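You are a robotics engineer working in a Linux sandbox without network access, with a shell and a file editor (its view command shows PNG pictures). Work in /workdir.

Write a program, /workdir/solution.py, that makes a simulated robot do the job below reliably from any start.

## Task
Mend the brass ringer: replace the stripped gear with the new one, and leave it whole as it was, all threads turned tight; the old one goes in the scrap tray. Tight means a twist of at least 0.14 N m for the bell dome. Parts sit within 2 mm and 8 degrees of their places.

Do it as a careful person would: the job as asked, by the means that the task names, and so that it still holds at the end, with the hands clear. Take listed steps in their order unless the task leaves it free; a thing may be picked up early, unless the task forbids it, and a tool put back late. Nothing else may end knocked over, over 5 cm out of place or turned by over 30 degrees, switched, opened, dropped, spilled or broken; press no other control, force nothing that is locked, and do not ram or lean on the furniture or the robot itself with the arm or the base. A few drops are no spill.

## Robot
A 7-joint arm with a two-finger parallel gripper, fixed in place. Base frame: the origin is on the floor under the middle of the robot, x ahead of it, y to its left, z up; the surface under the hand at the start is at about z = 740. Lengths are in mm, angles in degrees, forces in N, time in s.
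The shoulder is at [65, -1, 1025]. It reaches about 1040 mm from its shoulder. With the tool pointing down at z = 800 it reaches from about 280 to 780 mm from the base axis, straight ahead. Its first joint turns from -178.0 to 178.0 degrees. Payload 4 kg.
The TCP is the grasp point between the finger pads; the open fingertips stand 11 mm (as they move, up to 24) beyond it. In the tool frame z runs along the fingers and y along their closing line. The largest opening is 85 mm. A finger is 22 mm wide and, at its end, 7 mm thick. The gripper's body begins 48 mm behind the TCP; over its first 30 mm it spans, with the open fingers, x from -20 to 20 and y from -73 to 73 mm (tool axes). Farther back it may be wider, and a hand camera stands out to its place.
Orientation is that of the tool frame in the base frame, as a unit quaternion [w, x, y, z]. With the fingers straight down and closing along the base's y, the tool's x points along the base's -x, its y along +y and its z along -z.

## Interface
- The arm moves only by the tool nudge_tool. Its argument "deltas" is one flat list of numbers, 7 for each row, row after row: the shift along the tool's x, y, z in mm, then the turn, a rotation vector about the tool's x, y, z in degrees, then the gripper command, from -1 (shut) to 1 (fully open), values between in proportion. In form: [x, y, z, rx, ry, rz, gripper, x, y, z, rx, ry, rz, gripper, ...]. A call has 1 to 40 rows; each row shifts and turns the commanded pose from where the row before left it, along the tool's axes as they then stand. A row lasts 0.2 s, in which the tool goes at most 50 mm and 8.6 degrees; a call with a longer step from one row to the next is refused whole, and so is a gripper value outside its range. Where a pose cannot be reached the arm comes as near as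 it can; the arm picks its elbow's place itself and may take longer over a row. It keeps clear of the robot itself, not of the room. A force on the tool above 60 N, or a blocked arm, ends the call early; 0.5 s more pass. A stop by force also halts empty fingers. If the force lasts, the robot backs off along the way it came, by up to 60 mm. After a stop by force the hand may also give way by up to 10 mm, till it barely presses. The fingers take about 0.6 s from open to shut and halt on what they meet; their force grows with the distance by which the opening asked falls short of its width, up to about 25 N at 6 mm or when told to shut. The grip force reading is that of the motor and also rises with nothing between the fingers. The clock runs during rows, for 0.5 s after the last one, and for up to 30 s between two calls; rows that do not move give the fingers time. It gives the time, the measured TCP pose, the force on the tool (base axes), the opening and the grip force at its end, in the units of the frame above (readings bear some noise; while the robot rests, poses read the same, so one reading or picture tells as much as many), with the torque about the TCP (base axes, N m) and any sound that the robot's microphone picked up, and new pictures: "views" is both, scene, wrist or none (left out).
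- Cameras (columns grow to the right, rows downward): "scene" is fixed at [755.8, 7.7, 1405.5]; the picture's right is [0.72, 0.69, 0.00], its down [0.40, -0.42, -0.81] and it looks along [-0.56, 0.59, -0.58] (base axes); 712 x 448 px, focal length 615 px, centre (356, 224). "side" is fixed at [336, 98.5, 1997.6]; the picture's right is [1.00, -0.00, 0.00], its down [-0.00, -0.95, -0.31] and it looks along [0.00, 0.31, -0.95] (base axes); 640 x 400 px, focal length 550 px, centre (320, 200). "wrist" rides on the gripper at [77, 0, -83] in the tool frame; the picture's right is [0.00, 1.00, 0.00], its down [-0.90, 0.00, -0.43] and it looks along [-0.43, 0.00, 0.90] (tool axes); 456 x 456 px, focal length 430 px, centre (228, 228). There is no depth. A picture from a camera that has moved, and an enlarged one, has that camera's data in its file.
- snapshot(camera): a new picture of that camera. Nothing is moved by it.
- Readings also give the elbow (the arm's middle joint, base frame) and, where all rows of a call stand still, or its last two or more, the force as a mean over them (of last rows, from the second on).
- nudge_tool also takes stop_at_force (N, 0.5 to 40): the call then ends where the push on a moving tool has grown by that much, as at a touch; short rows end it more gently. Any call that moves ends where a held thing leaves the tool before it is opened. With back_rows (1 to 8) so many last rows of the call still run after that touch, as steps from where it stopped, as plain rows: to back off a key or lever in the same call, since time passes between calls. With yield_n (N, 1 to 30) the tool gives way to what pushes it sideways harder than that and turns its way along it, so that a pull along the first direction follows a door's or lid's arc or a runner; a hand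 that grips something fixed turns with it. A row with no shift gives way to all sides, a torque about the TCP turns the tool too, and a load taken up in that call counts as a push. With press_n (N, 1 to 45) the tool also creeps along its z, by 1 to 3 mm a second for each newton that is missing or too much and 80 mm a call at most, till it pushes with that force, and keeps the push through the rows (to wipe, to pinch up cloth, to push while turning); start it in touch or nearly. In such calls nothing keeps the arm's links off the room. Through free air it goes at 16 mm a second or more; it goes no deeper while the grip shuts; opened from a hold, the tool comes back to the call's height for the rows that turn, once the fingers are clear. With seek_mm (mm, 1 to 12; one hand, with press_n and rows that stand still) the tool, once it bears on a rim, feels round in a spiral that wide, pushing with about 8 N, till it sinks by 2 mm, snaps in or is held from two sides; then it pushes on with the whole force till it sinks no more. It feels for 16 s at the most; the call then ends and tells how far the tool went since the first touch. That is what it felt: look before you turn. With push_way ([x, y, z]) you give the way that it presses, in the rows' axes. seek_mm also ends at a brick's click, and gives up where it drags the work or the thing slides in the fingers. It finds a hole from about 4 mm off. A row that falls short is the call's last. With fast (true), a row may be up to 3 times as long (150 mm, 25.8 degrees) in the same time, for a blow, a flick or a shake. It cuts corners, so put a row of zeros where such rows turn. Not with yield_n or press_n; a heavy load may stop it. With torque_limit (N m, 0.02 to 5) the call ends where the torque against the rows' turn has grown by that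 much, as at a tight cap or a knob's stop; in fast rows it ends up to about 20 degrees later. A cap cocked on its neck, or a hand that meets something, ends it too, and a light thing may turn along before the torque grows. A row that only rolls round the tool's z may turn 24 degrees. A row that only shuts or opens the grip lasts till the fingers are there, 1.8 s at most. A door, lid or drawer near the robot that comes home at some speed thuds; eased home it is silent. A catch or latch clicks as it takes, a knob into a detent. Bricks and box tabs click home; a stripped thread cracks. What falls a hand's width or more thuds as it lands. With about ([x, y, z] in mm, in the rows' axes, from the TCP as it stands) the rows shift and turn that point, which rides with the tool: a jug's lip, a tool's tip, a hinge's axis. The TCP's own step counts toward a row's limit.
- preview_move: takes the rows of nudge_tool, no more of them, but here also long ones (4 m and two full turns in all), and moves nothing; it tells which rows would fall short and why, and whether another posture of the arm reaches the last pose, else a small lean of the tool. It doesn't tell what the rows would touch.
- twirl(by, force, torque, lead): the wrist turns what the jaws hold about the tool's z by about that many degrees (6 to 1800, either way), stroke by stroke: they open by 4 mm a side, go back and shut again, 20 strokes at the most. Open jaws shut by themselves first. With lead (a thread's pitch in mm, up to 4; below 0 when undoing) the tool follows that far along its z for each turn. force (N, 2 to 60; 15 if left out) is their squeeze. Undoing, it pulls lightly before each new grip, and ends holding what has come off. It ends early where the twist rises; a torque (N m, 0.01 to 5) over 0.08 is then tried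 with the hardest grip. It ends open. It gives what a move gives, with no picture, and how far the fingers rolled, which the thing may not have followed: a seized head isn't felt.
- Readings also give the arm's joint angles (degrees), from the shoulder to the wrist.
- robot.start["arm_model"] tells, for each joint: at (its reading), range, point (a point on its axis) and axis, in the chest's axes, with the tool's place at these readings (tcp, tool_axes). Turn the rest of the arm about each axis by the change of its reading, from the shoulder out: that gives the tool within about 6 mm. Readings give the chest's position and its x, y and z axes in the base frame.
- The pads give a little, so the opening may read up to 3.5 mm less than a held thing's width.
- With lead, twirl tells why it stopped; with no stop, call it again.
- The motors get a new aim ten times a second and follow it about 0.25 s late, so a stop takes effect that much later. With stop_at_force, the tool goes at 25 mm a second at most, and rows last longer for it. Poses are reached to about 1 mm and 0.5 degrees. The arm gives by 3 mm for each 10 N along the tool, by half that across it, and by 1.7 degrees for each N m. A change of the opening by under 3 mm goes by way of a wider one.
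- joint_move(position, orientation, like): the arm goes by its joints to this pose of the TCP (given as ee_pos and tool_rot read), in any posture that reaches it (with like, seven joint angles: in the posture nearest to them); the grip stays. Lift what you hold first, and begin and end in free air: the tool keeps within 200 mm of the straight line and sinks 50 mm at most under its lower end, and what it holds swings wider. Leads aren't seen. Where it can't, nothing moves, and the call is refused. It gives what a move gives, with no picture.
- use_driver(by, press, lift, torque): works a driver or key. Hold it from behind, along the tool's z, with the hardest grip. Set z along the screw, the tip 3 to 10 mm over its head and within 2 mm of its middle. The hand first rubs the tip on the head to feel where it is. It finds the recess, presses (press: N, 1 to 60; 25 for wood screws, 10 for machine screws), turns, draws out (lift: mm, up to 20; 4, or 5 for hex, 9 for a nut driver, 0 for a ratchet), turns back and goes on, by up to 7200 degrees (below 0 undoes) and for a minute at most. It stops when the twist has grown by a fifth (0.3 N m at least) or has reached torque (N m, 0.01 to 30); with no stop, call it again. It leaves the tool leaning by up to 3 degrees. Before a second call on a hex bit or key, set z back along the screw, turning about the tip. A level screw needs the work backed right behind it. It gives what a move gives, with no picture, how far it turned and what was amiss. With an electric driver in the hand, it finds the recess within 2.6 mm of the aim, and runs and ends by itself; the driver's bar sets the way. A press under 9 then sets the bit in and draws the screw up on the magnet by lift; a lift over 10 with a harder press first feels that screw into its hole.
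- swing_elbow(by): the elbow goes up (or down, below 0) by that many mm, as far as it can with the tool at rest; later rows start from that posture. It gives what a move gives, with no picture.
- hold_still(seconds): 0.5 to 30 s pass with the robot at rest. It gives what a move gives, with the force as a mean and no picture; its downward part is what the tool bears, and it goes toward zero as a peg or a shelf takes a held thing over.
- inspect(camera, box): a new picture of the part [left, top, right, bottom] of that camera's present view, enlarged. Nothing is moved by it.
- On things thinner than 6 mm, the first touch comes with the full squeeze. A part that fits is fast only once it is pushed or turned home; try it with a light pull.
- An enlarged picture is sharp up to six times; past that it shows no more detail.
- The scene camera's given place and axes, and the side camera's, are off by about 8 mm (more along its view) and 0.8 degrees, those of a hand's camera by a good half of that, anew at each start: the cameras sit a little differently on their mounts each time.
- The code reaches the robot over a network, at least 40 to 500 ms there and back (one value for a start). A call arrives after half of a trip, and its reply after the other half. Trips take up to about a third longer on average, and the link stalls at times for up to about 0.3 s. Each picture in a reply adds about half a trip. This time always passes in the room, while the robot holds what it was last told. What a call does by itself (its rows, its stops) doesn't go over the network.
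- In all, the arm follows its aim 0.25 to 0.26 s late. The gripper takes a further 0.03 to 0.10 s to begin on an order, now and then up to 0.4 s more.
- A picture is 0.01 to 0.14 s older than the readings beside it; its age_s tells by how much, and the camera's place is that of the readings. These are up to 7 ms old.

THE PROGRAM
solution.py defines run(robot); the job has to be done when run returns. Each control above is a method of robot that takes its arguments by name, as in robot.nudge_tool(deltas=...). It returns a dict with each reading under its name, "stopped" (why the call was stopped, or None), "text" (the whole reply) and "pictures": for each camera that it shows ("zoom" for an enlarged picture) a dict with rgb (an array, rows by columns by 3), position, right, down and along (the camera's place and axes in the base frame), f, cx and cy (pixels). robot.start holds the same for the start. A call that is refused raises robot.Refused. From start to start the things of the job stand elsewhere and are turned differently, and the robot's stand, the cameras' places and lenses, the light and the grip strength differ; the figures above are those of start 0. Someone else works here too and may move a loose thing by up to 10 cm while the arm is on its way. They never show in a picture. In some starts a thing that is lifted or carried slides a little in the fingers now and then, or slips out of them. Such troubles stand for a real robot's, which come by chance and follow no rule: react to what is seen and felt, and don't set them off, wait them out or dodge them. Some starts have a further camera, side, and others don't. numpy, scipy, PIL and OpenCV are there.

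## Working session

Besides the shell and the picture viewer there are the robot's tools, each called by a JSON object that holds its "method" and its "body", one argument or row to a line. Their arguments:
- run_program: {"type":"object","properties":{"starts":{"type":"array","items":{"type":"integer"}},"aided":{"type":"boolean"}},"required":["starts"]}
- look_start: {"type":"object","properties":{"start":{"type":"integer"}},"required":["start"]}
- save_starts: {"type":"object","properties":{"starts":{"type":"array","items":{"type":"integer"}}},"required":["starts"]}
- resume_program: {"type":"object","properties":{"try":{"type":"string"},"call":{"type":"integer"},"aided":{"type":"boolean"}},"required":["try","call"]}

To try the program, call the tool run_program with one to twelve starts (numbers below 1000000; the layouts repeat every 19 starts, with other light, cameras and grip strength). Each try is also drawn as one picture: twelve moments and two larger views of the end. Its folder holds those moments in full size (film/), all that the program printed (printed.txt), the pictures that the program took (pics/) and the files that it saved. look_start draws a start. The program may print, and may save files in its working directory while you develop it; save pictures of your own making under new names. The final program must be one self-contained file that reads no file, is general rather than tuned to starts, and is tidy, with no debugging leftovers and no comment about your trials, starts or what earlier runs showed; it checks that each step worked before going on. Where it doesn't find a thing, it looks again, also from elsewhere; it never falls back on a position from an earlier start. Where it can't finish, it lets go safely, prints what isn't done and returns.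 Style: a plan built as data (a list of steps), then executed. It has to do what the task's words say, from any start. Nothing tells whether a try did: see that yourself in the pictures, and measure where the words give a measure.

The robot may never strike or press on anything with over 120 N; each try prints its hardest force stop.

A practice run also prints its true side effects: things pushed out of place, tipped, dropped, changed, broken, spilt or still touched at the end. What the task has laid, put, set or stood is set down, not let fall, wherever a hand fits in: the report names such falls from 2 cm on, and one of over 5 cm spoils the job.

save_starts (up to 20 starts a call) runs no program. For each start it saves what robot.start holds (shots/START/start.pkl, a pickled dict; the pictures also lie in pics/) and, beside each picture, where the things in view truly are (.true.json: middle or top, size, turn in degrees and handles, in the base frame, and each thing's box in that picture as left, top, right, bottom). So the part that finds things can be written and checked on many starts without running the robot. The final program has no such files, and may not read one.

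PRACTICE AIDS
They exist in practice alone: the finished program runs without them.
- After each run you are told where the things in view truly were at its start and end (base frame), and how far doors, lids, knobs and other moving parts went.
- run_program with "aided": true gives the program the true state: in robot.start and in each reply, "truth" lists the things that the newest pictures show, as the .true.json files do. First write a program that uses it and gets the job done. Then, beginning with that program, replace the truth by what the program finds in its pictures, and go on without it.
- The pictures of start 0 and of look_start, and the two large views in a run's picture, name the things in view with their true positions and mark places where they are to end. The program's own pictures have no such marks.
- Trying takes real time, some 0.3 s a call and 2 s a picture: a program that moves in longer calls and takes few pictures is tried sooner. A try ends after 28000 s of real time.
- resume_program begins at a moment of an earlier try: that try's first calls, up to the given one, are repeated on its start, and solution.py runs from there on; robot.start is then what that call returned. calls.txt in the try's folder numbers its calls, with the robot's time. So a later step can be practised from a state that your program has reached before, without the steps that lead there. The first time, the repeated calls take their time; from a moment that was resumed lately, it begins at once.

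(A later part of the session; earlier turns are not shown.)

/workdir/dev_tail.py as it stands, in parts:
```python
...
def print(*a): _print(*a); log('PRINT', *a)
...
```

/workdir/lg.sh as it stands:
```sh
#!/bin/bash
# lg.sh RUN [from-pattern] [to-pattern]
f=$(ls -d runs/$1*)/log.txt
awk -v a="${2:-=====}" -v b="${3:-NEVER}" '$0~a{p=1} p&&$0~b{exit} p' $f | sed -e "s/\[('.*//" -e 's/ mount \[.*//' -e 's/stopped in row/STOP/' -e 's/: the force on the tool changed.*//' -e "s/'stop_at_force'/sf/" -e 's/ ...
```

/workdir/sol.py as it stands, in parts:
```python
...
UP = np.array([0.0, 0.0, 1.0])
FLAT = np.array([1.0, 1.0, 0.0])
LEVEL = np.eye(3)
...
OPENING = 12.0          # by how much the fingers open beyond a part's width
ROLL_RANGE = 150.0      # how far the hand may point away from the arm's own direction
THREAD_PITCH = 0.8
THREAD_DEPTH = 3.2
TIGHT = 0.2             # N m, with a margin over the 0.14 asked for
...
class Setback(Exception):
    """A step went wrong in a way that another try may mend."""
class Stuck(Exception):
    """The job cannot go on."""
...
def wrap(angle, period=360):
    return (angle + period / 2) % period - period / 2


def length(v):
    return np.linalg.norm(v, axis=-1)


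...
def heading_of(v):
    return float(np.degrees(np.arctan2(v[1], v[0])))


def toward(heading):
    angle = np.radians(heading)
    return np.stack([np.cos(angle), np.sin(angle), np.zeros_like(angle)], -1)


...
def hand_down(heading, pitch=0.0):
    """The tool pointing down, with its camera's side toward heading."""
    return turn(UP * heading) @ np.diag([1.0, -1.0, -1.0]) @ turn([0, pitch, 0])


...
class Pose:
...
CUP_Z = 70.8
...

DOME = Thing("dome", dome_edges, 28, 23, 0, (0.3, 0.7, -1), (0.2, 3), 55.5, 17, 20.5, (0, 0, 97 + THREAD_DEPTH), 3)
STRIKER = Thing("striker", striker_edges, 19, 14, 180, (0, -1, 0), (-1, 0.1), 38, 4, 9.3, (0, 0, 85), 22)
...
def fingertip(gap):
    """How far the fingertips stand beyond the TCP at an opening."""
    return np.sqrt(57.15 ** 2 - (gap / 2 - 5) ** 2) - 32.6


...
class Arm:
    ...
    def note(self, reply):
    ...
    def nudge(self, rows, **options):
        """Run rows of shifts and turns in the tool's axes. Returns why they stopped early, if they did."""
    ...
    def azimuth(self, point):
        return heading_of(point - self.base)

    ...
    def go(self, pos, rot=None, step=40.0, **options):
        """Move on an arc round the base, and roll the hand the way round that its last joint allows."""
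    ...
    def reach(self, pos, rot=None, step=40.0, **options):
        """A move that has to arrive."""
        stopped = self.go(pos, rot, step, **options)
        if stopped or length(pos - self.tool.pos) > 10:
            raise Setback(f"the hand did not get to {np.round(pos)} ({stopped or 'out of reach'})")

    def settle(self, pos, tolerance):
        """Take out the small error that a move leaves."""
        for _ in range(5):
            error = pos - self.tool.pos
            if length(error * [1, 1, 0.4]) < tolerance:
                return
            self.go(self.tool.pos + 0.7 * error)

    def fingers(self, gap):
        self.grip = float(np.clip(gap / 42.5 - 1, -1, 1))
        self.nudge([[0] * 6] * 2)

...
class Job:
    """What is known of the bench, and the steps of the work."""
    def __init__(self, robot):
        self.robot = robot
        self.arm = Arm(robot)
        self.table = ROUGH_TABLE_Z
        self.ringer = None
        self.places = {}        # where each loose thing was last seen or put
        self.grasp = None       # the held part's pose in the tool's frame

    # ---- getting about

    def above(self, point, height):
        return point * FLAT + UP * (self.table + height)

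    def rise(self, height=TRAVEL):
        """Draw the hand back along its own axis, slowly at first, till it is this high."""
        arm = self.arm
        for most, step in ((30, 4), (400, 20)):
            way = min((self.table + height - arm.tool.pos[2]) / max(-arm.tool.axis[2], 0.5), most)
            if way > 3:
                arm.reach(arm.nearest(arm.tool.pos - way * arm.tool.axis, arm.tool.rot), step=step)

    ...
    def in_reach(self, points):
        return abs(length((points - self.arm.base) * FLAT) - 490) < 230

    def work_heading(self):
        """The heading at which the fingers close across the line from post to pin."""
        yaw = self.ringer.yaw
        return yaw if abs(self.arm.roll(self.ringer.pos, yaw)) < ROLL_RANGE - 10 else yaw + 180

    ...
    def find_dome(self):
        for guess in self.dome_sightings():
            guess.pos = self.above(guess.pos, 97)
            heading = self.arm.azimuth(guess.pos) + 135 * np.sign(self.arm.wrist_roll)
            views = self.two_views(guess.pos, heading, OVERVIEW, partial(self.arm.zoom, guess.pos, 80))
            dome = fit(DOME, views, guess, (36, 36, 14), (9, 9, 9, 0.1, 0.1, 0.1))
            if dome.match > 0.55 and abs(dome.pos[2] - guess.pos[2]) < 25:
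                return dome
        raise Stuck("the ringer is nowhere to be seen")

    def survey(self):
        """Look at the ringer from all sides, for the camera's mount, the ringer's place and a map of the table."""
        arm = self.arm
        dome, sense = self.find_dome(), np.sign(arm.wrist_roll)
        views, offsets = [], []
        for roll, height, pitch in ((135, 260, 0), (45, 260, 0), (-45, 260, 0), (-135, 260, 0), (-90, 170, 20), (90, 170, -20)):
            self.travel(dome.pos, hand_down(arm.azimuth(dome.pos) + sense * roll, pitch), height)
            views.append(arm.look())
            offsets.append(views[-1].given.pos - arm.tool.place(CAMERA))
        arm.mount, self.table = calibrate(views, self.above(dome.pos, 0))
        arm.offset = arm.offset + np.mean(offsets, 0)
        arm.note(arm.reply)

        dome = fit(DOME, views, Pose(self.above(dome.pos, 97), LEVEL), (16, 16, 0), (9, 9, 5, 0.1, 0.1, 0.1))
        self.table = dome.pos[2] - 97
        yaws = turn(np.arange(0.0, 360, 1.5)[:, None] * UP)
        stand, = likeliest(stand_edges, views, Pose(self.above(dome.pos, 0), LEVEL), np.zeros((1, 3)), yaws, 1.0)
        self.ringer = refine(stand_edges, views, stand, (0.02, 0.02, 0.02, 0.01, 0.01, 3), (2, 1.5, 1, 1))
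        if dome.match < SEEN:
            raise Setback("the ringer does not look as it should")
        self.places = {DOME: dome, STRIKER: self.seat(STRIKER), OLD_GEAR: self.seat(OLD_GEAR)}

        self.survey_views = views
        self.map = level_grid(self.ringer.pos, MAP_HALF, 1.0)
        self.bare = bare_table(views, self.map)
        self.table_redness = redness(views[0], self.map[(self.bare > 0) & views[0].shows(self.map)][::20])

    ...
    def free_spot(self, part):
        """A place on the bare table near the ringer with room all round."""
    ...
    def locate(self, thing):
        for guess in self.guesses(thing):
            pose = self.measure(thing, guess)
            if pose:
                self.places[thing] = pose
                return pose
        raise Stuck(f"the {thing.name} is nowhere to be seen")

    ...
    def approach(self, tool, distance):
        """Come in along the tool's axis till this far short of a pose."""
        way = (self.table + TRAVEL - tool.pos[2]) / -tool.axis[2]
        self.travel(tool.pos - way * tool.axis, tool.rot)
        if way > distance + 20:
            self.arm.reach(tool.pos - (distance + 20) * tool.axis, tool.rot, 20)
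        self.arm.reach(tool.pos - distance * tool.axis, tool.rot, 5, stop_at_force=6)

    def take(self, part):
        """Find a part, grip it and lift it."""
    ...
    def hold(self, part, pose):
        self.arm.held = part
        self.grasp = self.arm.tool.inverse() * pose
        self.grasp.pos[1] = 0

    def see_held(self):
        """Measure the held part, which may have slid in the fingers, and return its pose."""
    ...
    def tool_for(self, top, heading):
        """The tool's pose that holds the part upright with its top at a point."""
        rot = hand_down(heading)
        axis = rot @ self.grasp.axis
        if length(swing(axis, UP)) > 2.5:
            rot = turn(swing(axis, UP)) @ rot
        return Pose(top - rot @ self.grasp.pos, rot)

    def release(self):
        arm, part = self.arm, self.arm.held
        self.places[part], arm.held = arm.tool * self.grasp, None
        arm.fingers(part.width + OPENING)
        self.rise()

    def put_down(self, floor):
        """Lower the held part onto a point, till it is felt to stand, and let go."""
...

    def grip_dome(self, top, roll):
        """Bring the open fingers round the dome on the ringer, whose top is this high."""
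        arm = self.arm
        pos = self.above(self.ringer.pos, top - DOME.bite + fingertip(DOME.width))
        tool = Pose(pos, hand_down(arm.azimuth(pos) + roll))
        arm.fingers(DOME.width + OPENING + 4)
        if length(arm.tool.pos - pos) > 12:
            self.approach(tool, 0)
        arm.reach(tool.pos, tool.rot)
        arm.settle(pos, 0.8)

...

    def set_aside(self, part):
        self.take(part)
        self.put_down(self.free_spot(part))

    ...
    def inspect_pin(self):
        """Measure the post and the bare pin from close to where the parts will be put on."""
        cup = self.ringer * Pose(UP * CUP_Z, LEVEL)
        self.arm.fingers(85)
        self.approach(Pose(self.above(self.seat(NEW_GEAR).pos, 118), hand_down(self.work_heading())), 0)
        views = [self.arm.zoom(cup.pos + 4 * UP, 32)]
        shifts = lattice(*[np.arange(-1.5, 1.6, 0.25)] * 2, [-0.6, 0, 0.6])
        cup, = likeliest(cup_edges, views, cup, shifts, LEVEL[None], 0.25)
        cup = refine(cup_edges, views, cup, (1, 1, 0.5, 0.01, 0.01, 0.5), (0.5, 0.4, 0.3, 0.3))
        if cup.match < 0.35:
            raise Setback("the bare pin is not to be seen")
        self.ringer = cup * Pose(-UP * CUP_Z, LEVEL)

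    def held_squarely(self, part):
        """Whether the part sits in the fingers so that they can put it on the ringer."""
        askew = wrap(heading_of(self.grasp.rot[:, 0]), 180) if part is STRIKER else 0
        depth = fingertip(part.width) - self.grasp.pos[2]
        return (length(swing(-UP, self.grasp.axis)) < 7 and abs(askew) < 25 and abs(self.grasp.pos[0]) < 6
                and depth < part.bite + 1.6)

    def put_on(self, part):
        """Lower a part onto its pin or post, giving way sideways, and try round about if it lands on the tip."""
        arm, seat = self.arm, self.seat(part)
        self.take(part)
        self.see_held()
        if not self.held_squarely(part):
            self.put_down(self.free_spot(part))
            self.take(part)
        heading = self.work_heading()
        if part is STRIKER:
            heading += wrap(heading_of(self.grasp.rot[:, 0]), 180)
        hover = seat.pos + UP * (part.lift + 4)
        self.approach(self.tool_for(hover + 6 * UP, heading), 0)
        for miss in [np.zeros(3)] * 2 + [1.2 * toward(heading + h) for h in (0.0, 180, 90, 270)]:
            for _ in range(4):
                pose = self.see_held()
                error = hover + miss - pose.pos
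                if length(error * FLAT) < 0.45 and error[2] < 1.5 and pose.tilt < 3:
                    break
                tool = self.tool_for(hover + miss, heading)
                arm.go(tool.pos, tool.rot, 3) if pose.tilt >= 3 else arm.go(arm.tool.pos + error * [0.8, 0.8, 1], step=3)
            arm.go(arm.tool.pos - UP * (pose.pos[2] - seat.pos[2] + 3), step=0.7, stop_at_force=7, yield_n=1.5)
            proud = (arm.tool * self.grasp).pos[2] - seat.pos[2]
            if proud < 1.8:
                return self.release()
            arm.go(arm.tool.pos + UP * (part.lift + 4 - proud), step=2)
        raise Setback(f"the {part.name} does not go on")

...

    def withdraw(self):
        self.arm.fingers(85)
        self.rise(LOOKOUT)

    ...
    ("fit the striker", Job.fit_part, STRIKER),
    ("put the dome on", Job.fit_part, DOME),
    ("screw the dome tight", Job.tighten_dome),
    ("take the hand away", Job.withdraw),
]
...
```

```bash
cd /workdir && ./lg.sh 024 "screw the dome tight" | tail -32 | cut -c1-150; python3 - <<'EOF'
s=open('sol.py').read()
def rep(a,b,n=1):
    global s
    assert s.count(a)==n,(s.count(a),a)
    s=s.replace(a,b)
rep('''        self.ringer = None
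''','''        self.ringer = None
        self.undone = 0.0       # how far the dome stands over its tight place on the thread
''')
rep('''        self.grasp = None       # the held part's pose in the tool's frame
''','''        self.grasp = None       # the held part's pose in the tool's frame
        self.survey_views = []
        self.map = None         # a grid of points on the table
        self.bare = None        # which of them are known to be clear
        self.table_redness = 0.0
''')
a=s.index('    def grip_dome('); b=s.index('    def set_aside(')
s=s[:a]+'''    def dome_on_thread(self):
        return Pose(self.above(self.ringer.pos, DOME_TOP + self.undone), LEVEL)

    def straddle_dome(self, roll):
        """Bring the open fingers round the dome on the ringer."""
        arm = self.arm
        pos = self.dome_on_thread().pos + UP * (fingertip(DOME.width) - DOME.bite)
        tool = Pose(pos, hand_down(arm.azimuth(pos) + roll))
        arm.fingers(DOME.width + OPENING + 4)
        if length(arm.tool.pos - pos) > 8:
            self.approach(tool, 0)
        arm.reach(tool.pos, tool.rot)
        arm.settle(pos, 0.8)

    def unscrew_dome(self):
        """Turn the dome back stroke by stroke, till a light pull brings it away."""
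        arm = self.arm
        if self.dome_is_off:
            return
        for _ in range(10):
            self.straddle_dome(-ROLL_RANGE)
            arm.fingers(0)
            if abs(arm.gap - DOME.width) > 3:
                raise Setback("the fingers did not close on the dome")
            self.hold(DOME, self.dome_on_thread())
            arm.nudge([[0, 0, -THREAD_PITCH / 36, 0, 0, -10]] * 30, torque_limit=0.8, yield_n=3)
            self.undone = min(self.undone + THREAD_PITCH * 300 / 360, THREAD_DEPTH)
            low = arm.tool.pos[2]
            arm.nudge([[0, 0, -0.7, 0, 0, 0]] * 8, stop_at_force=6)
            if arm.tool.pos[2] - low > 4:
                self.dome_is_off = True
                return self.rise()
            arm.held = None
        raise Stuck("the dome does not come off")

'''+s[b:]
rep('''        self.grasp = None       #''','''        self.dome_is_off = False
        self.grasp = None       #''')
a=s.index('    def put_on('); b=s.index('    def withdraw(')
s=s[:a]+'''    def askew(self, part, pose):
        """How far a part is turned from the way it sits on the ringer."""
        return wrap(pose.yaw - self.ringer.yaw, 180) if part is STRIKER else 0.0

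    def line_up(self, part, top):
        """Bring the held part, by sight, upright and with its top at a point. Returns its pose."""
        arm = self.arm
        for _ in range(4):
            pose = self.see_held()
            error = top - pose.pos
            if pose.tilt > 3 or abs(self.askew(part, pose)) > 2:
                tool = self.tool_for(top, heading_of(arm.tool.rot[:, 0]) - self.askew(part, pose))
                arm.go(tool.pos, tool.rot, 3)
            elif length(error * FLAT) > 0.5 or error[2] > 1.5:
                arm.go(arm.tool.pos + error * [0.7, 0.7, 1], step=3)
            else:
                break
        return arm.tool * self.grasp

    def put_on(self, part):
        """Lower a part onto its pin or post, giving way sideways, and try round about if it lands on the tip."""
        arm, seat, heading = self.arm, self.seat(part), self.work_heading()
        self.take(part)
        self.see_held()
        if not self.held_squarely(part):
            self.put_down(self.free_spot(part))
            self.take(part)
        hover = seat.pos + UP * (part.lift + 4)
        self.approach(self.tool_for(hover + 6 * UP, heading), 0)
        for miss in [np.zeros(3)] * 2 + [1.2 * toward(heading + h) for h in (0.0, 180, 90, 270)]:
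            pose = self.line_up(part, hover + miss)
            arm.go(arm.tool.pos - UP * (pose.pos[2] - seat.pos[2] + 3), step=0.7, stop_at_force=7, yield_n=1.5)
            proud = (arm.tool * self.grasp).pos[2] - seat.pos[2]
            if proud < 1.8:
                return self.release()
            arm.go(arm.tool.pos + UP * (part.lift + 4 - proud), step=2)
        raise Setback(f"the {part.name} does not go on")

    def fit_part(self, part):
        self.put_on(part)
        pose = self.locate(part)
        error = pose.pos - self.seat(part).pos
        if length(error * FLAT) > 2 or abs(error[2]) > 2.5 or pose.tilt > 6 or abs(self.askew(part, pose)) > 5:
            raise Setback(f"the {part.name} does not sit in its place")

    def holds_twist(self):
        """Whether the dome stands a twist of TIGHT without turning on."""
        arm = self.arm
        arm.fingers(0)
        for _ in range(30):
            arm.nudge([[0, 0, 0, 0, 0, 0.4]] + [[0] * 6] * 2)
            if arm.reply["ft_torque"][2] > TIGHT:
                break
        twist = arm.reply["ft_torque"][2]
        arm.fingers(DOME.width + OPENING + 4)
        return twist > TIGHT

    def tighten_dome(self):
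        arm = self.arm
        if self.dome_is_off:
            self.fit_part(DOME)
            self.dome_is_off, self.undone = False, THREAD_DEPTH
        for _ in range(8):
            self.straddle_dome(60)
            stopped = arm.note(self.robot.twirl(by=560, force=15, lead=THREAD_PITCH, torque=TIGHT + 0.02))
            self.undone = max(self.undone - abs(arm.reply["fingers rolled"]) / 360 * THREAD_PITCH, 0)
            if stopped:
                self.straddle_dome(0)
                if self.holds_twist():
                    break
        else:
            raise Stuck("the dome does not come tight")
        self.places[DOME] = self.dome_on_thread()
        if self.undone > THREAD_DEPTH / 2 or self.locate(DOME).pos[2] > self.ringer.pos[2] + DOME_TOP + 2:
            self.unscrew_dome()
            raise Setback("the dome has bound before it was down")

'''+s[b:]
rep('''    ("put the dome on", Job.fit_part, DOME),
    ("screw the dome tight", Job.tighten_dome),
''','''    ("put the dome on and screw it tight", Job.tighten_dome),
''')
rep("THREAD_PITCH = 0.8\n","DOME_TOP = 97.0         # over the table, when it is tight\nTHREAD_PITCH = 0.8\n")
rep("(0, 0, 97 + THREAD_DEPTH)","(0, 0, DOME_TOP + THREAD_DEPTH)")
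rep("self.above(guess.pos, 97)","self.above(guess.pos, DOME_TOP)")
rep("self.above(dome.pos, 97)","self.above(dome.pos, DOME_TOP)")
rep("dome.pos[2] - 97","dome.pos[2] - DOME_TOP")
rep('''        self.ringer = cup * Pose(-UP * CUP_Z, LEVEL)
''','''        self.ringer = cup * Pose(-UP * CUP_Z, LEVEL)
        self.table = self.ringer.pos[2]
''')
rep("return abs(length((points - self.arm.base) * FLAT) - 490) < 230","return abs(length((points - self.arm.base) * FLAT) - 540) < 290")
open('sol.py','w').write(s)
EOF
grep -n "97" sol.py; cat sol.py dev_tail.py > solution.py; python3 -c "import sol"
```

```text
  #236 475.6 twirl 0 {'by': 560, 'force': 15, 'lead': 0.8, 'torque': 0.22} [280.1, 567.7, 839.8] F [0.3, 0.1, 0.0] Tz 0.01 gap 69.2 j7 -129.3 560.0 
  #237 477.2 nudge 2  [280.1, 567.7, 839.7] F [-0.3, 0.7, 0.7] Tz 0.01 gap 71.2 j7 -129.3  
  #238 483.1 nudge 26  [280.5, 567.3, 836.6] F [0.7, 0.2, -0.4] Tz -0.02 gap 71.5 j7 46.0  
  #239 484.0 nudge 1  [279.8, 568.5, 837.8] F [0.3, 0.1, 0.5] Tz 0.03 gap 71.5 j7 45.9  
  #240 520.0 twirl 0 {'by': 560, 'force': 15, 'lead': 0.8, 'torque': 0.22} [280.2, 567.7, 836.6] F [1.2, 0.3, 0.0] Tz 0.0 gap 69.7 j7 -128.8 560.0 
  #241 521.6 nudge 2  [280.2, 567.7, 836.6] F [0.1, 0.3, 0.2] Tz -0.01 gap 71.1 j7 -128.8  
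  #242 527.5 nudge 26  [280.0, 568.2, 836.2] F [0.0, -0.3, 0.2] Tz -0.02 gap 71.1 j7 45.6  
  #243 557.1 twirl 0 {'by': 560, 'force': 15, 'lead': 0.8, 'torque': 0.22} [279.8, 567.8, 836.6] F [1.0, -0.3, 0.1] Tz 0.0 gap 70.1 j7 -22.4 304.0 the
  #244 558.7 nudge 2  [279.8, 567.8, 836.6] F [-0.3, -0.5, 0.3] Tz -0.02 gap 71.8 j7 -22.4  
  #245 560.0 nudge 3  [280.6, 568.5, 835.9] F [0.3, -0.6, -0.8] Tz 0.02 gap 71.8 j7 -7.2  
  #246 561.4 nudge 2  [280.4, 569.2, 836.2] F [-0.8, -0.3, 1.7] Tz -0.03 gap 55.3 j7 -7.4  
  #247 562.7 nudge 3  [280.4, 569.2, 836.2] F [-0.8, 0.0, 2.7] Tz 0.01 gap 55.3 j7 -7.4  
  #248 564.0 nudge 3  [280.4, 569.1, 836.2] F [-0.2, 0.1, 0.5] Tz 0.08 gap 55.3 j7 -7.7  
  #249 565.2 nudge 3  [280.4, 569.1, 836.2] F [-0.4, 0.4, 0.1] Tz 0.09 gap 55.3 j7 -7.9  
  #250 566.5 nudge 3  [280.4, 569.1, 836.2] F [0.9, 0.2, 2.4] Tz 0.19 gap 55.3 j7 -8.0  
  #251 567.7 nudge 3  [280.4, 569.1, 836.2] F [0.5, 0.1, 2.7] Tz 0.24 gap 55.3 j7 -8.5  
  #252 569.0 nudge 2  [280.6, 570.1, 835.5] F [-0.2, -0.4, 0.4] Tz 0.01 gap 71.7 j7 -9.0  
holds_twist  -> True 
  #253 571.2 nudge 8  [279.7, 569.4, 865.8] F [0.0, 0.8, -0.5] Tz 0.05 gap 71.7 j7 -8.7  
  #254 572.1 nudge 1  [278.6, 568.6, 884.5] F [-0.7, 0.8, -1.0] Tz -0.03 gap 71.4 j7 -8.6  
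  #255 574.0 nudge 6  [280.1, 569.0, 906.9] F [0.2, -0.4, -0.9] Tz -0.04 gap 71.6 j7 -8.1  
  #256 576.4 nudge 9  [279.7, 569.4, 907.4] F [-0.3, -0.1, 0.3] Tz -0.01 gap 70.8 j7 -67.8  
  #257 inspect 
fit dome  <[281.14 568.73 837.08] tilt 0.0 yaw 0.0> -> <[281.5  568.62 837.3 ] tilt 1.4 yaw -1.1 m 0.92> 0.1s
measure  dome -> <[281.5  568.62 837.3 ] tilt 1.4 yaw -1.1 m 0.92> 
ringer <[281.14 568.73 741.06] tilt 0.0 yaw 0.1> table 740.0827320677648 offset [ 1.07 -0.16  0.09]
===== take the hand away 257
  #258 578.1 nudge 2  [280.1, 569.2, 907.3] F [0.2, 0.3, -0.7] Tz -0.01 gap 85.1 j7 -67.7  
  #259 580.3 nudge 8  [280.7, 568.3, 938.0] F [0.3, 0.3, -0.8] Tz 0.03 gap 85.1 j7 -67.7  
  #260 581.8 nudge 4  [280.3, 568.1, 998.8] F [0.4, 0.3, 0.2] Tz 0.01 gap 85.1 j7 -67.8  
ringer <[281.14 568.73 741.06] tilt 0.0 yaw 0.1> table 740.0827320677648 offset [ 1.07 -0.16  0.09]
PRINT The ringer is mended.
28:DOME_TOP = 97.0         # over the table, when it is tight
190:                           circle(0.97, 6.9, 12, PIN_X), flanks(1.7, np.linspace(-3, 5, 10), eye, PIN_X)])
```

{"method": "run_program", "body": {
  "starts": [0,1,3,4],
  "aided": true
}}

```text
start 0: the program ran to its end; ended at 426 s after 221 calls; force stops 0; side effects: none; picture: runs/025_start0/film.png
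truly, at the start (base frame, mm): new gear middle [302.0, 490.0, 746.0], turned 43.0 degrees; bell dome middle [280.0, 568.0, 826.0], turned 0.0 degrees; scrap tray top [485.0, 533.0, 744.0], turned 0.0 degrees; leaflet middle [293.0, 744.0, 873.0], turned -1.0 degrees
truly, at the end (base frame, mm): new gear middle [351.0, 485.0, 746.0], turned -145.0 degrees; bell striker middle [200.0, 484.0, 747.0], turned 7.0 degrees; bell dome middle [155.0, 569.0, 752.0], turned 108.0 degrees; stripped gear middle [485.0, 533.0, 750.0], turned -60.0 degrees; scrap tray top [485.0, 533.0, 744.0], turned 0.0 degrees; scrap tray middle [485.0, 533.0, 754.0], turned 0.0 degrees; leaflet middle [293.0, 744.0, 873.0], turned -1.0 degrees; swarf magnet middle [645.0, 503.0, 751.0], turned 0.0 degrees; brush wheel middle [684.0, 588.0, 765.0], turned 0.0 degrees; wiper pad middle [710.0, 493.0, 754.0], turned 0.0 degrees
fit the new gear: the fingers met something on their way to the new gear
fit the new gear: the fingers did not close on the new gear
fit the new gear: the fingers did not close on the new gear
fit the new gear: the new gear is no longer where it was
fit the new gear: the new gear is no longer where it was
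fit the new gear: the fingers did not close on the new gear
Not done: fit the new gear; fit the striker; put the dome on and screw it tight; take the hand away

start 1: the program ran to its end; ended at 542 s after 250 calls; force stops 0; side effects: none; picture: runs/025_start1/film.png
truly, at the start (base frame, mm): new gear middle [297.0, 423.0, 747.0], turned 2.0 degrees; bell dome middle [330.0, 468.0, 826.0], turned 0.0 degrees; scrap tray top [475.0, 483.0, 744.0], turned -6.0 degrees
truly, at the end (base frame, mm): new gear middle [346.0, 468.0, 812.0], turned -88.0 degrees; bell dome middle [330.0, 468.0, 826.0], turned 56.0 degrees; scrap tray top [475.0, 483.0, 744.0], turned -6.0 degrees; leaflet middle [330.0, 644.0, 873.0], turned 0.0 degrees; scrap tray middle [475.0, 483.0, 754.0], turned -6.0 degrees; swarf magnet middle [695.0, 403.0, 751.0], turned 0.0 degrees
unscrew the dome: the dome has left the fingers
The ringer is mended.

start 3: the program ran to its end; ended at 355 s after 186 calls; force stops 0; side effects: rb worn on the floor; picture: runs/025_start3/film.png
truly, at the start (base frame, mm): new gear middle [271.0, 391.0, 746.0], turned -52.0 degrees; bell dome middle [330.0, 418.0, 826.0], turned 0.0 degrees; scrap tray top [427.0, 355.0, 744.0], turned -33.0 degrees; leaflet middle [398.0, 576.0, 873.0], turned 1.0 degrees; scrap tray middle [427.0, 355.0, 754.0], turned -33.0 degrees
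truly, at the end (base frame, mm): new gear middle [271.0, 391.0, 746.0], turned -52.0 degrees; bell striker middle [207.0, 418.0, 747.0], turned 0.0 degrees; bell dome middle [232.0, 323.0, 752.0], turned -146.0 degrees; scrap tray top [427.0, 355.0, 744.0], turned -33.0 degrees; scrap tray middle [427.0, 355.0, 754.0], turned -33.0 degrees; leaflet middle [398.0, 576.0, 873.0], turned 1.0 degrees
put the stripped gear in the scrap tray: the stripped gear has left the fingers
put the stripped gear in the scrap tray: the stripped gear is nowhere to be seen
Not done: put the stripped gear in the scrap tray; inspect the bare pin; fit the new gear; fit the striker; put the dome on and screw it tight; take the hand away

start 4: the program ran to its end; ended at 581 s after 234 calls; force stops 0; side effects: none; picture: runs/025_start4/film.png
truly, at the start (base frame, mm): new gear middle [249.0, -321.0, 746.0], turned 150.0 degrees; bell dome middle [368.0, -330.0, 826.0], turned -90.0 degrees; scrap tray top [351.0, -475.0, 744.0], turned -40.0 degrees; leaflet middle [543.0, -338.0, 873.0], turned -90.0 degrees
truly, at the end (base frame, mm): new gear middle [369.0, -346.0, 812.0], turned 162.0 degrees; bell dome middle [368.0, -330.0, 826.0], turned 139.0 degrees; stripped gear middle [351.0, -475.0, 750.0], turned -104.0 degrees; scrap tray top [351.0, -475.0, 744.0], turned -40.0 degrees; leaflet middle [543.0, -338.0, 873.0], turned -90.0 degrees; scrap tray middle [351.0, -475.0, 754.0], turned -40.0 degrees; swarf magnet middle [303.0, -695.0, 751.0], turned -90.0 degrees
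The ringer is mended.
```

```bash
cd /workdir && ./lg.sh 025_start3 "put the stripped" | head -34 | cut -c1-250; echo; ./lg.sh 025_start0 "fit the new gear" | cut -c1-170 | head -64; grep -n -B8 -A4 "PRINT" runs/025_start1/log.txt | cut -c1-260 | head -16
```

```text
===== put the stripped gear in the scrap tray 86
  #87 197.2 nudge 4  [346.3, 418.1, 888.0] F [-1.1, -0.5, 0.6] Tz 0.0 gap 50.0 j7 -53.8  
  #88 inspect 
fit stripped gear  <[345.91 418.43 819.17] tilt 0.0 yaw 0.0> -> <[346.61 417.75 819.77] tilt 0.5 yaw -7.4 m 0.82> 0.3s
measure  stripped gear -> <[346.61 417.75 819.77] tilt 0.5 yaw -7.4 m 0.82> 
choose_grasp  stripped gear -> <[346.62 417.78 839.02] tilt 0.0 yaw 0.0> 
  #89 199.0 nudge 2  [346.2, 417.9, 888.3] F [0.2, 0.3, -0.5] Tz 0.01 gap 28.6 j7 -54.0  
  #90 199.8 nudge 1  [345.3, 418.4, 886.1] F [0.1, 0.0, 0.2] Tz 0.01 gap 28.6 j7 -54.1  
  #91 201.1 nudge 4 {sf: 6} [344.3, 417.7, 866.6] F [0.3, 0.8, -0.2] Tz -0.01 gap 28.6 j7 -54.1  
  #92 inspect 
fit stripped gear  <[346.61 417.75 819.77] tilt 0.5 yaw -7.4 m 0.82> -> <[346.69 417.76 819.7 ] tilt 0.5 yaw -7.4 m 0.78> 0.3s
  #93 202.3 nudge 1  [345.2, 418.0, 866.7] F [-0.9, -0.4, -0.1] Tz -0.01 gap 28.6 j7 -54.1  
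  #94 204.9 nudge 10 {sf: 4} [347.0, 418.6, 838.8] F [-1.0, 0.2, -0.4] Tz 0.02 gap 28.6 j7 -53.8  
  #95 206.0 nudge 2  [347.1, 418.6, 838.8] F [1.0, -0.7, -0.3] Tz 0.01 gap 16.6 j7 -53.8  
  #96 208.2 nudge 8  [346.4, 418.4, 868.3] F [-0.7, 0.9, 0.3] Tz 0.02 gap 16.6 j7 -54.0  
  #97 209.0 nudge 1  [345.2, 419.3, 887.0] F [-0.4, 0.4, 0.1] Tz 0.01 gap 16.6 j7 -54.2  
  #98 211.2 nudge 8  [346.3, 418.3, 917.0] F [0.0, 0.1, -0.2] Tz 0.0 gap 16.6 j7 -54.2  
  #99 212.2 nudge 2  [345.9, 417.8, 950.6] F [0.2, 0.1, -0.5] Tz 0.02 gap 16.6 j7 -54.3  
  #100 213.9 nudge 5  [429.1, 355.0, 951.6] F [0.4, -0.2, 0.3] Tz 0.02 gap 16.6 j7 -42.5  
  #101 inspect 
fit scrap tray  <[427.97 354.45 768.72] tilt 0.0 yaw -33.5> -> <[428.14 354.64 769.25] tilt 0.5 yaw -33.6 m 0.96> 0.2s
measure  scrap tray -> <[428.14 354.64 769.25] tilt 0.5 yaw -33.6 m 0.96> 
  #102 216.2 nudge 4  [426.6, 355.7, 888.0] F [-0.3, -0.6, 0.7] Tz 0.02 gap 0.2 j7 -17.1  STOP 4: the held thing left the tool; the commanded pose is now the measured one
PRINT put the stripped gear in the scrap tray: the stripped gear has left the fingers
  #103 217.7 nudge 4  [343.8, 418.2, 889.6] F [-0.4, 0.2, 0.1] Tz -0.03 gap 0.2 j7 -53.7  
  #104 inspect 
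fit stripped gear  <[346.61 417.75 819.77] tilt 0.0 yaw -7.4> -> <[347.29 417.38 819.51] tilt 1.3 yaw -4.6 m 0.10> 0.3s
fit stripped gear  <[346.61 417.75 819.77] tilt 0.0 yaw -4.6> -> <[347.43 417.45 819.68] tilt 30.6 yaw -1.6 m 0.15> 0.3s
measure  stripped gear -> None 
  #105 220.8 nudge 8  [345.3, 417.3, 919.1] F [-0.1, -0.1, 0.1] Tz -0.03 gap 0.2 j7 -53.5  
  #106 222.3 nudge 5  [345.5, 417.5, 1001.7] F [0.6, -0.1, -0.6] Tz 0.01 gap 0.2 j7 -53.9  
  #107 223.3 nudge 2  [385.7, 457.4, 1000.5] F [-0.2, 0.8, 0.1] Tz 0.01 gap 0.2 j7 -52.8  
  #108 snapshot 
  #109 224.6 nudge 3  [384.5, 380.3, 1000.9] F [0.6, 0.3, -1.1] Tz -0.03 gap 0.2 j7 -48.4  

===== fit the new gear 124
  #125 269.4 nudge 7  [294.5, 567.5, 884.5] F [0.0, -0.1, -0.3] Tz 0.0 gap 85.3 j7 -64.8  
  #126 270.6 nudge 2  [303.3, 488.6, 889.7] F [0.4, -0.1, 0.8] Tz 0.0 gap 85.3 j7 -60.8  
  #127 inspect 
fit new gear  <[303.35 488.96 753.74] tilt 0.0 yaw 5.5> -> <[303.54 489.   754.01] tilt 0.2 yaw 5.5 m 0.97> 0.3s
measure  new gear -> <[303.54 489.   754.01] tilt 0.2 yaw 5.5 m 0.97> 
choose_grasp  new gear -> <[303.55 489.   773.26] tilt 0.0 yaw -74.9> 
  #128 273.0 nudge 2  [303.1, 488.9, 889.2] F [0.7, 0.0, -0.2] Tz 0.01 gap 28.6 j7 -60.9  
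  #129 275.6 nudge 10  [301.6, 490.1, 884.3] F [0.3, -1.2, 0.5] Tz 0.01 gap 28.6 j7 -125.6  
  #130 277.0 nudge 4  [303.6, 489.0, 819.6] F [-0.4, 0.1, -0.6] Tz -0.02 gap 28.6 j7 -123.7  
  #131 278.4 nudge 4 {sf: 6} [300.4, 490.7, 801.8] F [-0.5, -0.6, 0.7] Tz -0.01 gap 28.6 j7 -123.5  
  #132 inspect 
fit new gear  <[303.54 489.   754.01] tilt 0.2 yaw 5.5 m 0.97> -> <[303.15 488.71 753.73] tilt 0.2 yaw 5.5 m 0.94> 0.4s
  #133 279.7 nudge 1  [302.6, 488.9, 801.3] F [0.7, 0.4, 0.2] Tz 0.0 gap 28.6 j7 -123.3  
  #134 282.3 nudge 10 {sf: 4} [302.1, 488.3, 770.0] F [0.1, 0.5, -1.0] Tz 0.02 gap 28.6 j7 -122.4  
PRINT fit the new gear: the fingers met something on their way to the new gear
  #135 284.5 nudge 8  [301.7, 487.9, 803.1] F [0.2, -0.3, 0.6] Tz 0.02 gap 28.6 j7 -123.2  
  #136 286.1 nudge 5  [302.8, 488.1, 886.4] F [0.4, -1.2, -0.6] Tz -0.01 gap 28.6 j7 -125.3  
  #137 288.8 nudge 10  [302.0, 489.9, 884.2] F [-0.1, -0.6, 0.5] Tz -0.04 gap 28.6 j7 -60.3  
  #138 inspect 
fit new gear  <[303.54 489.   754.01] tilt 0.0 yaw 5.5> -> <[303.43 488.96 754.13] tilt 0.2 yaw 5.5 m 0.97> 0.3s
measure  new gear -> <[303.43 488.96 754.13] tilt 0.2 yaw 5.5 m 0.97> 
choose_grasp  new gear -> <[303.44 488.96 773.38] tilt 0.0 yaw -74.9> 
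  #139 290.7 nudge 2  [302.0, 489.8, 884.7] F [0.2, 0.4, -0.6] Tz 0.06 gap 28.6 j7 -60.4  
  #140 293.3 nudge 10  [302.5, 489.5, 884.8] F [-0.4, -0.6, -1.1] Tz 0.02 gap 28.6 j7 -125.0  
  #141 294.7 nudge 4  [302.9, 489.6, 820.8] F [0.1, -0.1, 0.3] Tz 0.0 gap 28.6 j7 -123.1  
  #142 296.1 nudge 4 {sf: 6} [301.8, 489.2, 801.3] F [-0.9, -1.1, 0.6] Tz -0.04 gap 28.6 j7 -123.1  
  #143 inspect 
fit new gear  <[303.43 488.96 754.13] tilt 0.2 yaw 5.5 m 0.97> -> <[302.79 488.39 753.86] tilt 0.2 yaw 5.5 m 0.93> 0.2s
  #144 299.1 nudge 10 {sf: 4} [302.8, 490.4, 774.1] F [0.0, -0.1, -0.5] Tz 0.0 gap 28.6 j7 -122.4  
  #145 300.5 nudge 2  [303.4, 490.5, 775.7] F [0.6, -0.8, 3.0] Tz 0.03 gap 0.1 j7 -122.4  
  #146 301.7 nudge 2  [302.1, 491.0, 775.9] F [0.7, 0.8, 3.1] Tz 0.03 gap 28.8 j7 -122.4  
PRINT fit the new gear: the fingers did not close on the new gear
  #147 304.0 nudge 8  [301.8, 489.6, 804.6] F [1.0, 0.7, 0.4] Tz 0.0 gap 28.8 j7 -123.2  
  #148 305.6 nudge 5  [300.2, 489.4, 885.9] F [-0.1, 0.4, 0.1] Tz 0.01 gap 28.8 j7 -125.5  
  #149 308.2 nudge 10  [302.8, 490.0, 885.1] F [-0.2, 0.9, -0.4] Tz 0.01 gap 28.8 j7 -60.1  
  #150 inspect 
fit new gear  <[303.43 488.96 754.13] tilt 0.0 yaw 5.5> -> <[295.65 491.78 753.85] tilt 3.0 yaw 3.7 m 0.12> 0.2s
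fit new gear  <[303.43 488.96 754.13] tilt 0.0 yaw 3.7> -> <[295.25 491.49 754.05] tilt 44.5 yaw 9.1 m 0.11> 0.3s
measure  new gear -> None 
  #151 311.2 nudge 8  [303.0, 489.1, 915.6] F [-0.2, 0.0, -0.3] Tz -0.01 gap 28.8 j7 -60.4  
  #152 312.8 nudge 5  [303.2, 487.8, 1001.1] F [-0.4, -0.5, 0.7] Tz 0.02 gap 28.8 j7 -60.8  
  #153 313.8 nudge 2  [336.5, 527.1, 1001.5] F [0.4, 0.7, -0.9] Tz -0.01 gap 28.8 j7 -60.2  
  #154 snapshot 
  #155 315.2 nudge 3  [333.9, 448.1, 996.1] F [-0.6, -0.6, 0.3] Tz 0.0 gap 28.8 j7 -56.6  
  #156 snapshot 
  #157 317.6 nudge 4  [290.1, 492.7, 886.3] F [0.2, -0.9, -0.1] Tz 0.01 gap 28.8 j7 -61.2  
  #158 inspect 
fit new gear  <[288.71 491.23 753.15] tilt 0.0 yaw 0.0> -> <[289.51 491.29 753.78] tilt 0.1 yaw -5.6 m 0.98> 0.3s
measure  new gear -> <[289.51 491.29 753.78] tilt 0.1 yaw -5.6 m 0.98> 
choose_grasp  new gear -> <[286.79 488.55 772.69] tilt 10.0 yaw -134.9> 
  #159 319.5 nudge 2  [290.0, 492.4, 886.8] F [0.3, 0.4, -0.4] Tz -0.02 gap 28.8 j7 -61.2  
  #160 321.6 nudge 7  [271.0, 476.7, 888.6] F [-1.5, 0.0, -0.7] Tz -0.01 gap 28.8 j7 -30.1  
  #161 323.0 nudge 4  [280.9, 482.7, 820.1] F [0.2, 0.5, -0.6] Tz 0.01 gap 28.8 j7 -31.0  
  #162 324.6 nudge 5 {sf: 6} [280.9, 484.3, 799.4] F [-1.0, -0.3, -0.1] Tz 0.01 gap 28.8 j7 -31.1  
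  #163 inspect 
fit new gear  <[289.51 491.29 753.78] tilt 0.1 yaw -5.6 m 0.98> -> <[289.2  491.5  753.74] tilt 0.1 yaw -5.6 m 0.99> 0.3s
  #164 325.9 nudge 1  [281.7, 485.0, 800.2] F [1.0, -0.3, 0.2] Tz -0.03 gap 28.8 j7 -31.0  
  #165 328.6 nudge 10 {sf: 4} [285.8, 489.3, 773.2] F [-0.6, 0.7, 0.0] Tz 0.0 gap 28.8 j7 -31.3  
  #166 329.9 nudge 2  [285.4, 491.3, 777.2] F [-1.2, -0.2, 6.2] Tz 0.01 gap 6.7 j7 -31.3  
  #167 331.6 nudge 2  [285.4, 491.3, 777.3] F [-0.2, -0.4, 0.4] Tz 0.01 gap 29.2 j7 -31.3  
PRINT fit the new gear: the fingers did not close on the new gear
  #168 333.8 nudge 8  [282.2, 487.1, 803.0] F [0.6, 0.3, -0.3] Tz 0.01 gap 29.2 j7 -31.0  
  #169 335.4 nudge 5  [272.9, 476.4, 885.3] F [-0.2, -1.0, 0.4] Tz 0.0 gap 29.2 j7 -29.5  
64-  #47 121.8 nudge 30 {'torque_limit': 0.8, 'yield_n': 3} [330.0, 467.8, 839.1] F [-1.3, -0.4, 3.2] Tz -0.01 gap 56.2 j7 117.5  
65-  #48 123.8 nudge 8 {'stop_at_force': 6} [330.0, 467.8, 839.1] F [-0.7, 0.8, 0.4] Tz 0.0 gap 56.2 j7 117.3  stopped in row 7: the force on the tool changed by as much as was asked; the commanded pos
66-  #49 125.3 nudge 2  [330.0, 467.8, 839.1] F [-0.1, 0.4, 0.1] Tz -0.01 gap 72.6 j7 117.3  
67-  #50 133.5 nudge 38  [330.1, 467.4, 839.1] F [0.1, 0.8, 0.8] Tz 0.02 gap 72.6 j7 -134.3  
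68-  #51 135.2 nudge 2  [330.2, 467.3, 839.1] F [0.0, 0.4, 0.2] Tz 0.01 gap 55.3 j7 -134.4  
69-  #52 143.6 nudge 30 {'torque_limit': 0.8, 'yield_n': 3} [330.3, 467.5, 839.8] F [-1.7, 0.3, 3.1] Tz -0.03 gap 55.3 j7 118.7  
70-  #53 145.7 nudge 8 {'stop_at_force': 6} [331.1, 467.8, 844.7] F [0.3, -0.7, -0.6] Tz 0.04 gap 55.3 j7 118.8  
71-  #54 147.8 nudge 8  [330.6, 467.4, 866.5] F [0.1, 0.3, 0.1] Tz 0.0 gap 0.0 j7 119.8  stopped in row 8: the held thing left the tool; the commanded pose is now the measured one
72:PRINT unscrew the dome: the dome has left the fingers
73-ringer <[329.54 468.48 740.1 ] tilt 0.0 yaw 0.1 m 0.44> table 740.0948119543816 offset [-0.48  0.78  0.28] mount [np.float64(-1.787), np.float64(2.745), np.float64(-1.437), np.float64(0.254), np.float64(-0.294), np.float64(-0.356)]
74-===== set the dome aside 54
75-  #55 150.0 nudge 8  [330.8, 468.1, 897.4] F [-0.6, 1.1, -0.3] Tz -0.03 gap 0.0 j7 121.2  
76-  #56 150.8 nudge 1  [330.8, 467.6, 907.2] F [0.2, 0.4, -0.1] Tz 0.02 gap 0.0 j7 121.7  
--
344-fit dome  <[330.52 468.47 837.81] tilt 0.0 yaw 0.0 m 0.00> -> <[330.48 468.15 836.15] tilt 2.6 yaw -0.0 m 0.92> 0.3s
345-measure  dome -> <[330.48 468.15 836.15] tilt 2.6 yaw -0.0 m 0.92> 
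```

View /workdir/runs/025_start3/film.png

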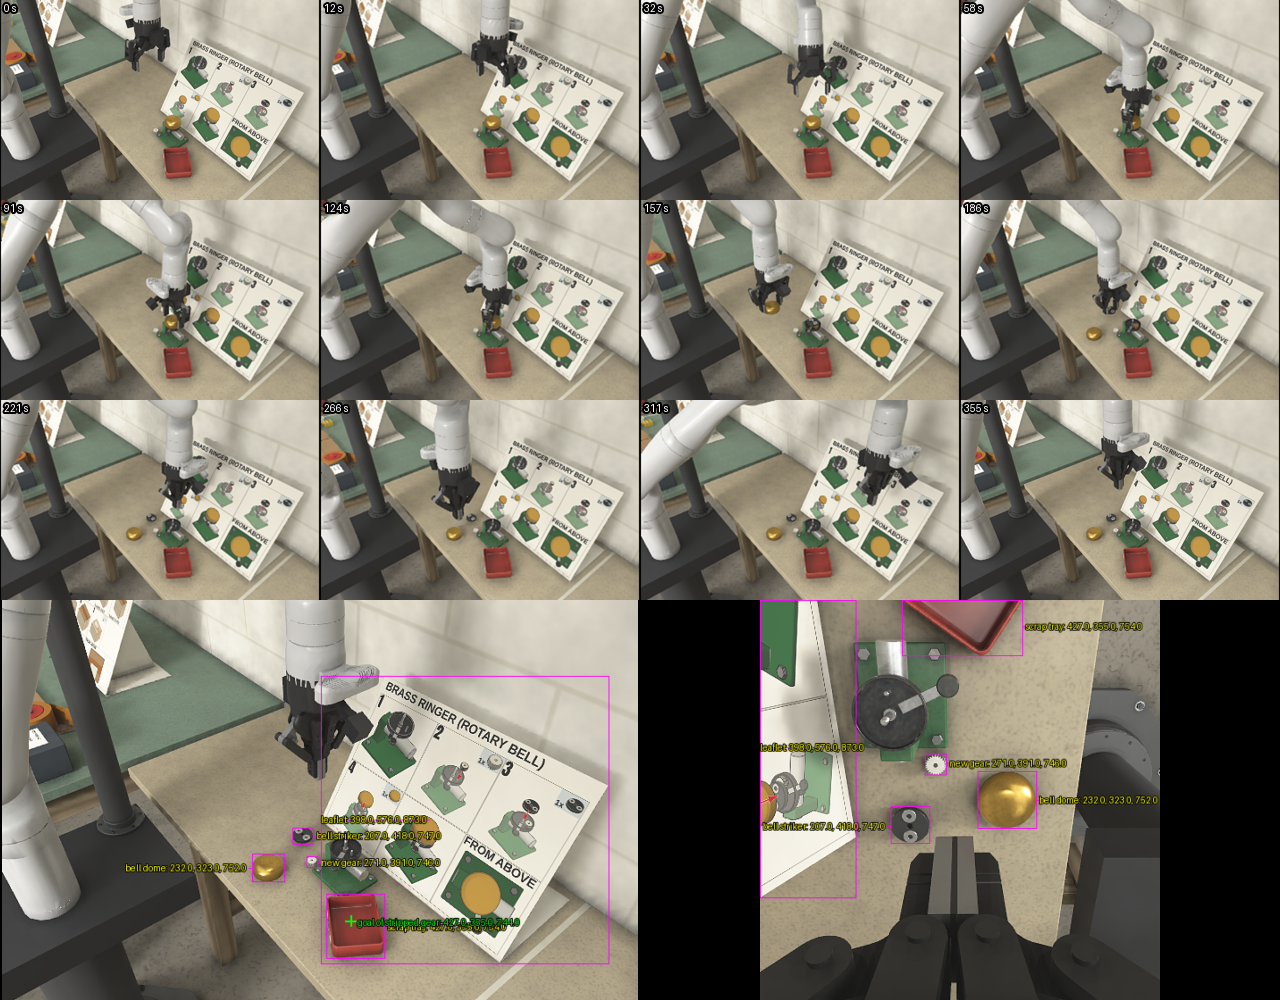

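```bash
cd /workdir && cat > solution.py <<'EOF'
def run(robot):
    for i in range(4):
        for cam in ('scene','side'):
            try: r=robot.snapshot(camera=cam)
            except robot.Refused: continue
            print(cam,r['time'],[(t['name'],t.get('centre'),t.get('tilt')) for t in r['truth'] if 'strip' in t['name']])
EOF
```

```text
(no output)
```

{"method": "resume_program", "body": {
  "try": "025_start3",
  "call": 102,
  "aided": true
}}

```text
start 3: the program crashed; ended at 216 s after 1 calls; force stops 0; side effects: rb worn on the floor; picture: runs/026_start3/film.png
truly, at the start (base frame, mm): new gear middle [271.0, 391.0, 746.0], turned -52.0 degrees; bell dome middle [330.0, 418.0, 826.0], turned 0.0 degrees; scrap tray top [427.0, 355.0, 744.0], turned -33.0 degrees; leaflet middle [398.0, 576.0, 873.0], turned 1.0 degrees; scrap tray middle [427.0, 355.0, 754.0], turned -33.0 degrees
truly, at the end (base frame, mm): new gear middle [271.0, 391.0, 746.0], turned -52.0 degrees; bell striker middle [207.0, 418.0, 747.0], turned 0.0 degrees; bell dome middle [232.0, 323.0, 752.0], turned -146.0 degrees; stripped gear middle [272.0, 242.0, 738.0], turned 122.0 degrees; scrap tray top [427.0, 355.0, 744.0], turned -33.0 degrees; scrap tray middle [427.0, 355.0, 754.0], turned -33.0 degrees; leaflet middle [398.0, 576.0, 873.0], turned 1.0 degrees; swarf magnet middle [695.0, 353.0, 751.0], turned 0.0 degrees; wiper pad middle [760.0, 343.0, 754.0], turned 0.0 degrees; brush stand middle [793.0, 438.0, 754.0], turned 0.0 degrees
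Traceback (most recent call last):
  File "solution.py", line 6, in run
    print(cam,r['time'],[(t['name'],t.get('centre'),t.get('tilt')) for t in r['truth'] if 'strip' in t['name']])
              ~^^^^^^^^
KeyError: 'time'
```

```bash
cd /workdir && cat > solution.py <<'EOF'
import numpy as np
def run(robot):
    def n(rows,g,**o):
        r=robot.nudge_tool(deltas=[float(v) for row in rows for v in (*row,g)],**o)
        print(r['time'],r['ee_pos'],'gap',r['finger_gap'],'gf',r['grip_force'],r['stopped'] and r['stopped'][:50], r.get('sound'))
        return r
    def see():
        for cam in ('wrist','scene'):
            r=robot.snapshot(camera=cam)
            print('  ',cam,[(t['name'],t.get('centre'),t.get('tilt')) for t in r['truth'] if 'strip' in t['name']])
    Z=[0]*6
    for w in (19,18,17,16,15,14,13):
        n([Z]*2,28/42.5-1); n([Z]*3,w/42.5-1)
    n([Z]*2,28/42.5-1); g=15.5/42.5-1; r=n([Z]*3,g); print(r['text'])
    n([[0,0,-4,0,0,0]]*8,g); n([[0,0,-18,0,0,0]],g)
    n([[0,0,-4,0,0,0]]*8,g); n([[0,0,-17,0,0,0]]*2,g)
    n([[16.6,12.6,0,0,0,0]]*5,g); see()
    r=n([[0,0,16,0,0,7]]*4,g); print(r['text']); see()
    for i in range(4): n([[0,0,0,0,0,(-1)**i*7]]*4,g)
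    see()
EOF
```

```text
(no output)
```

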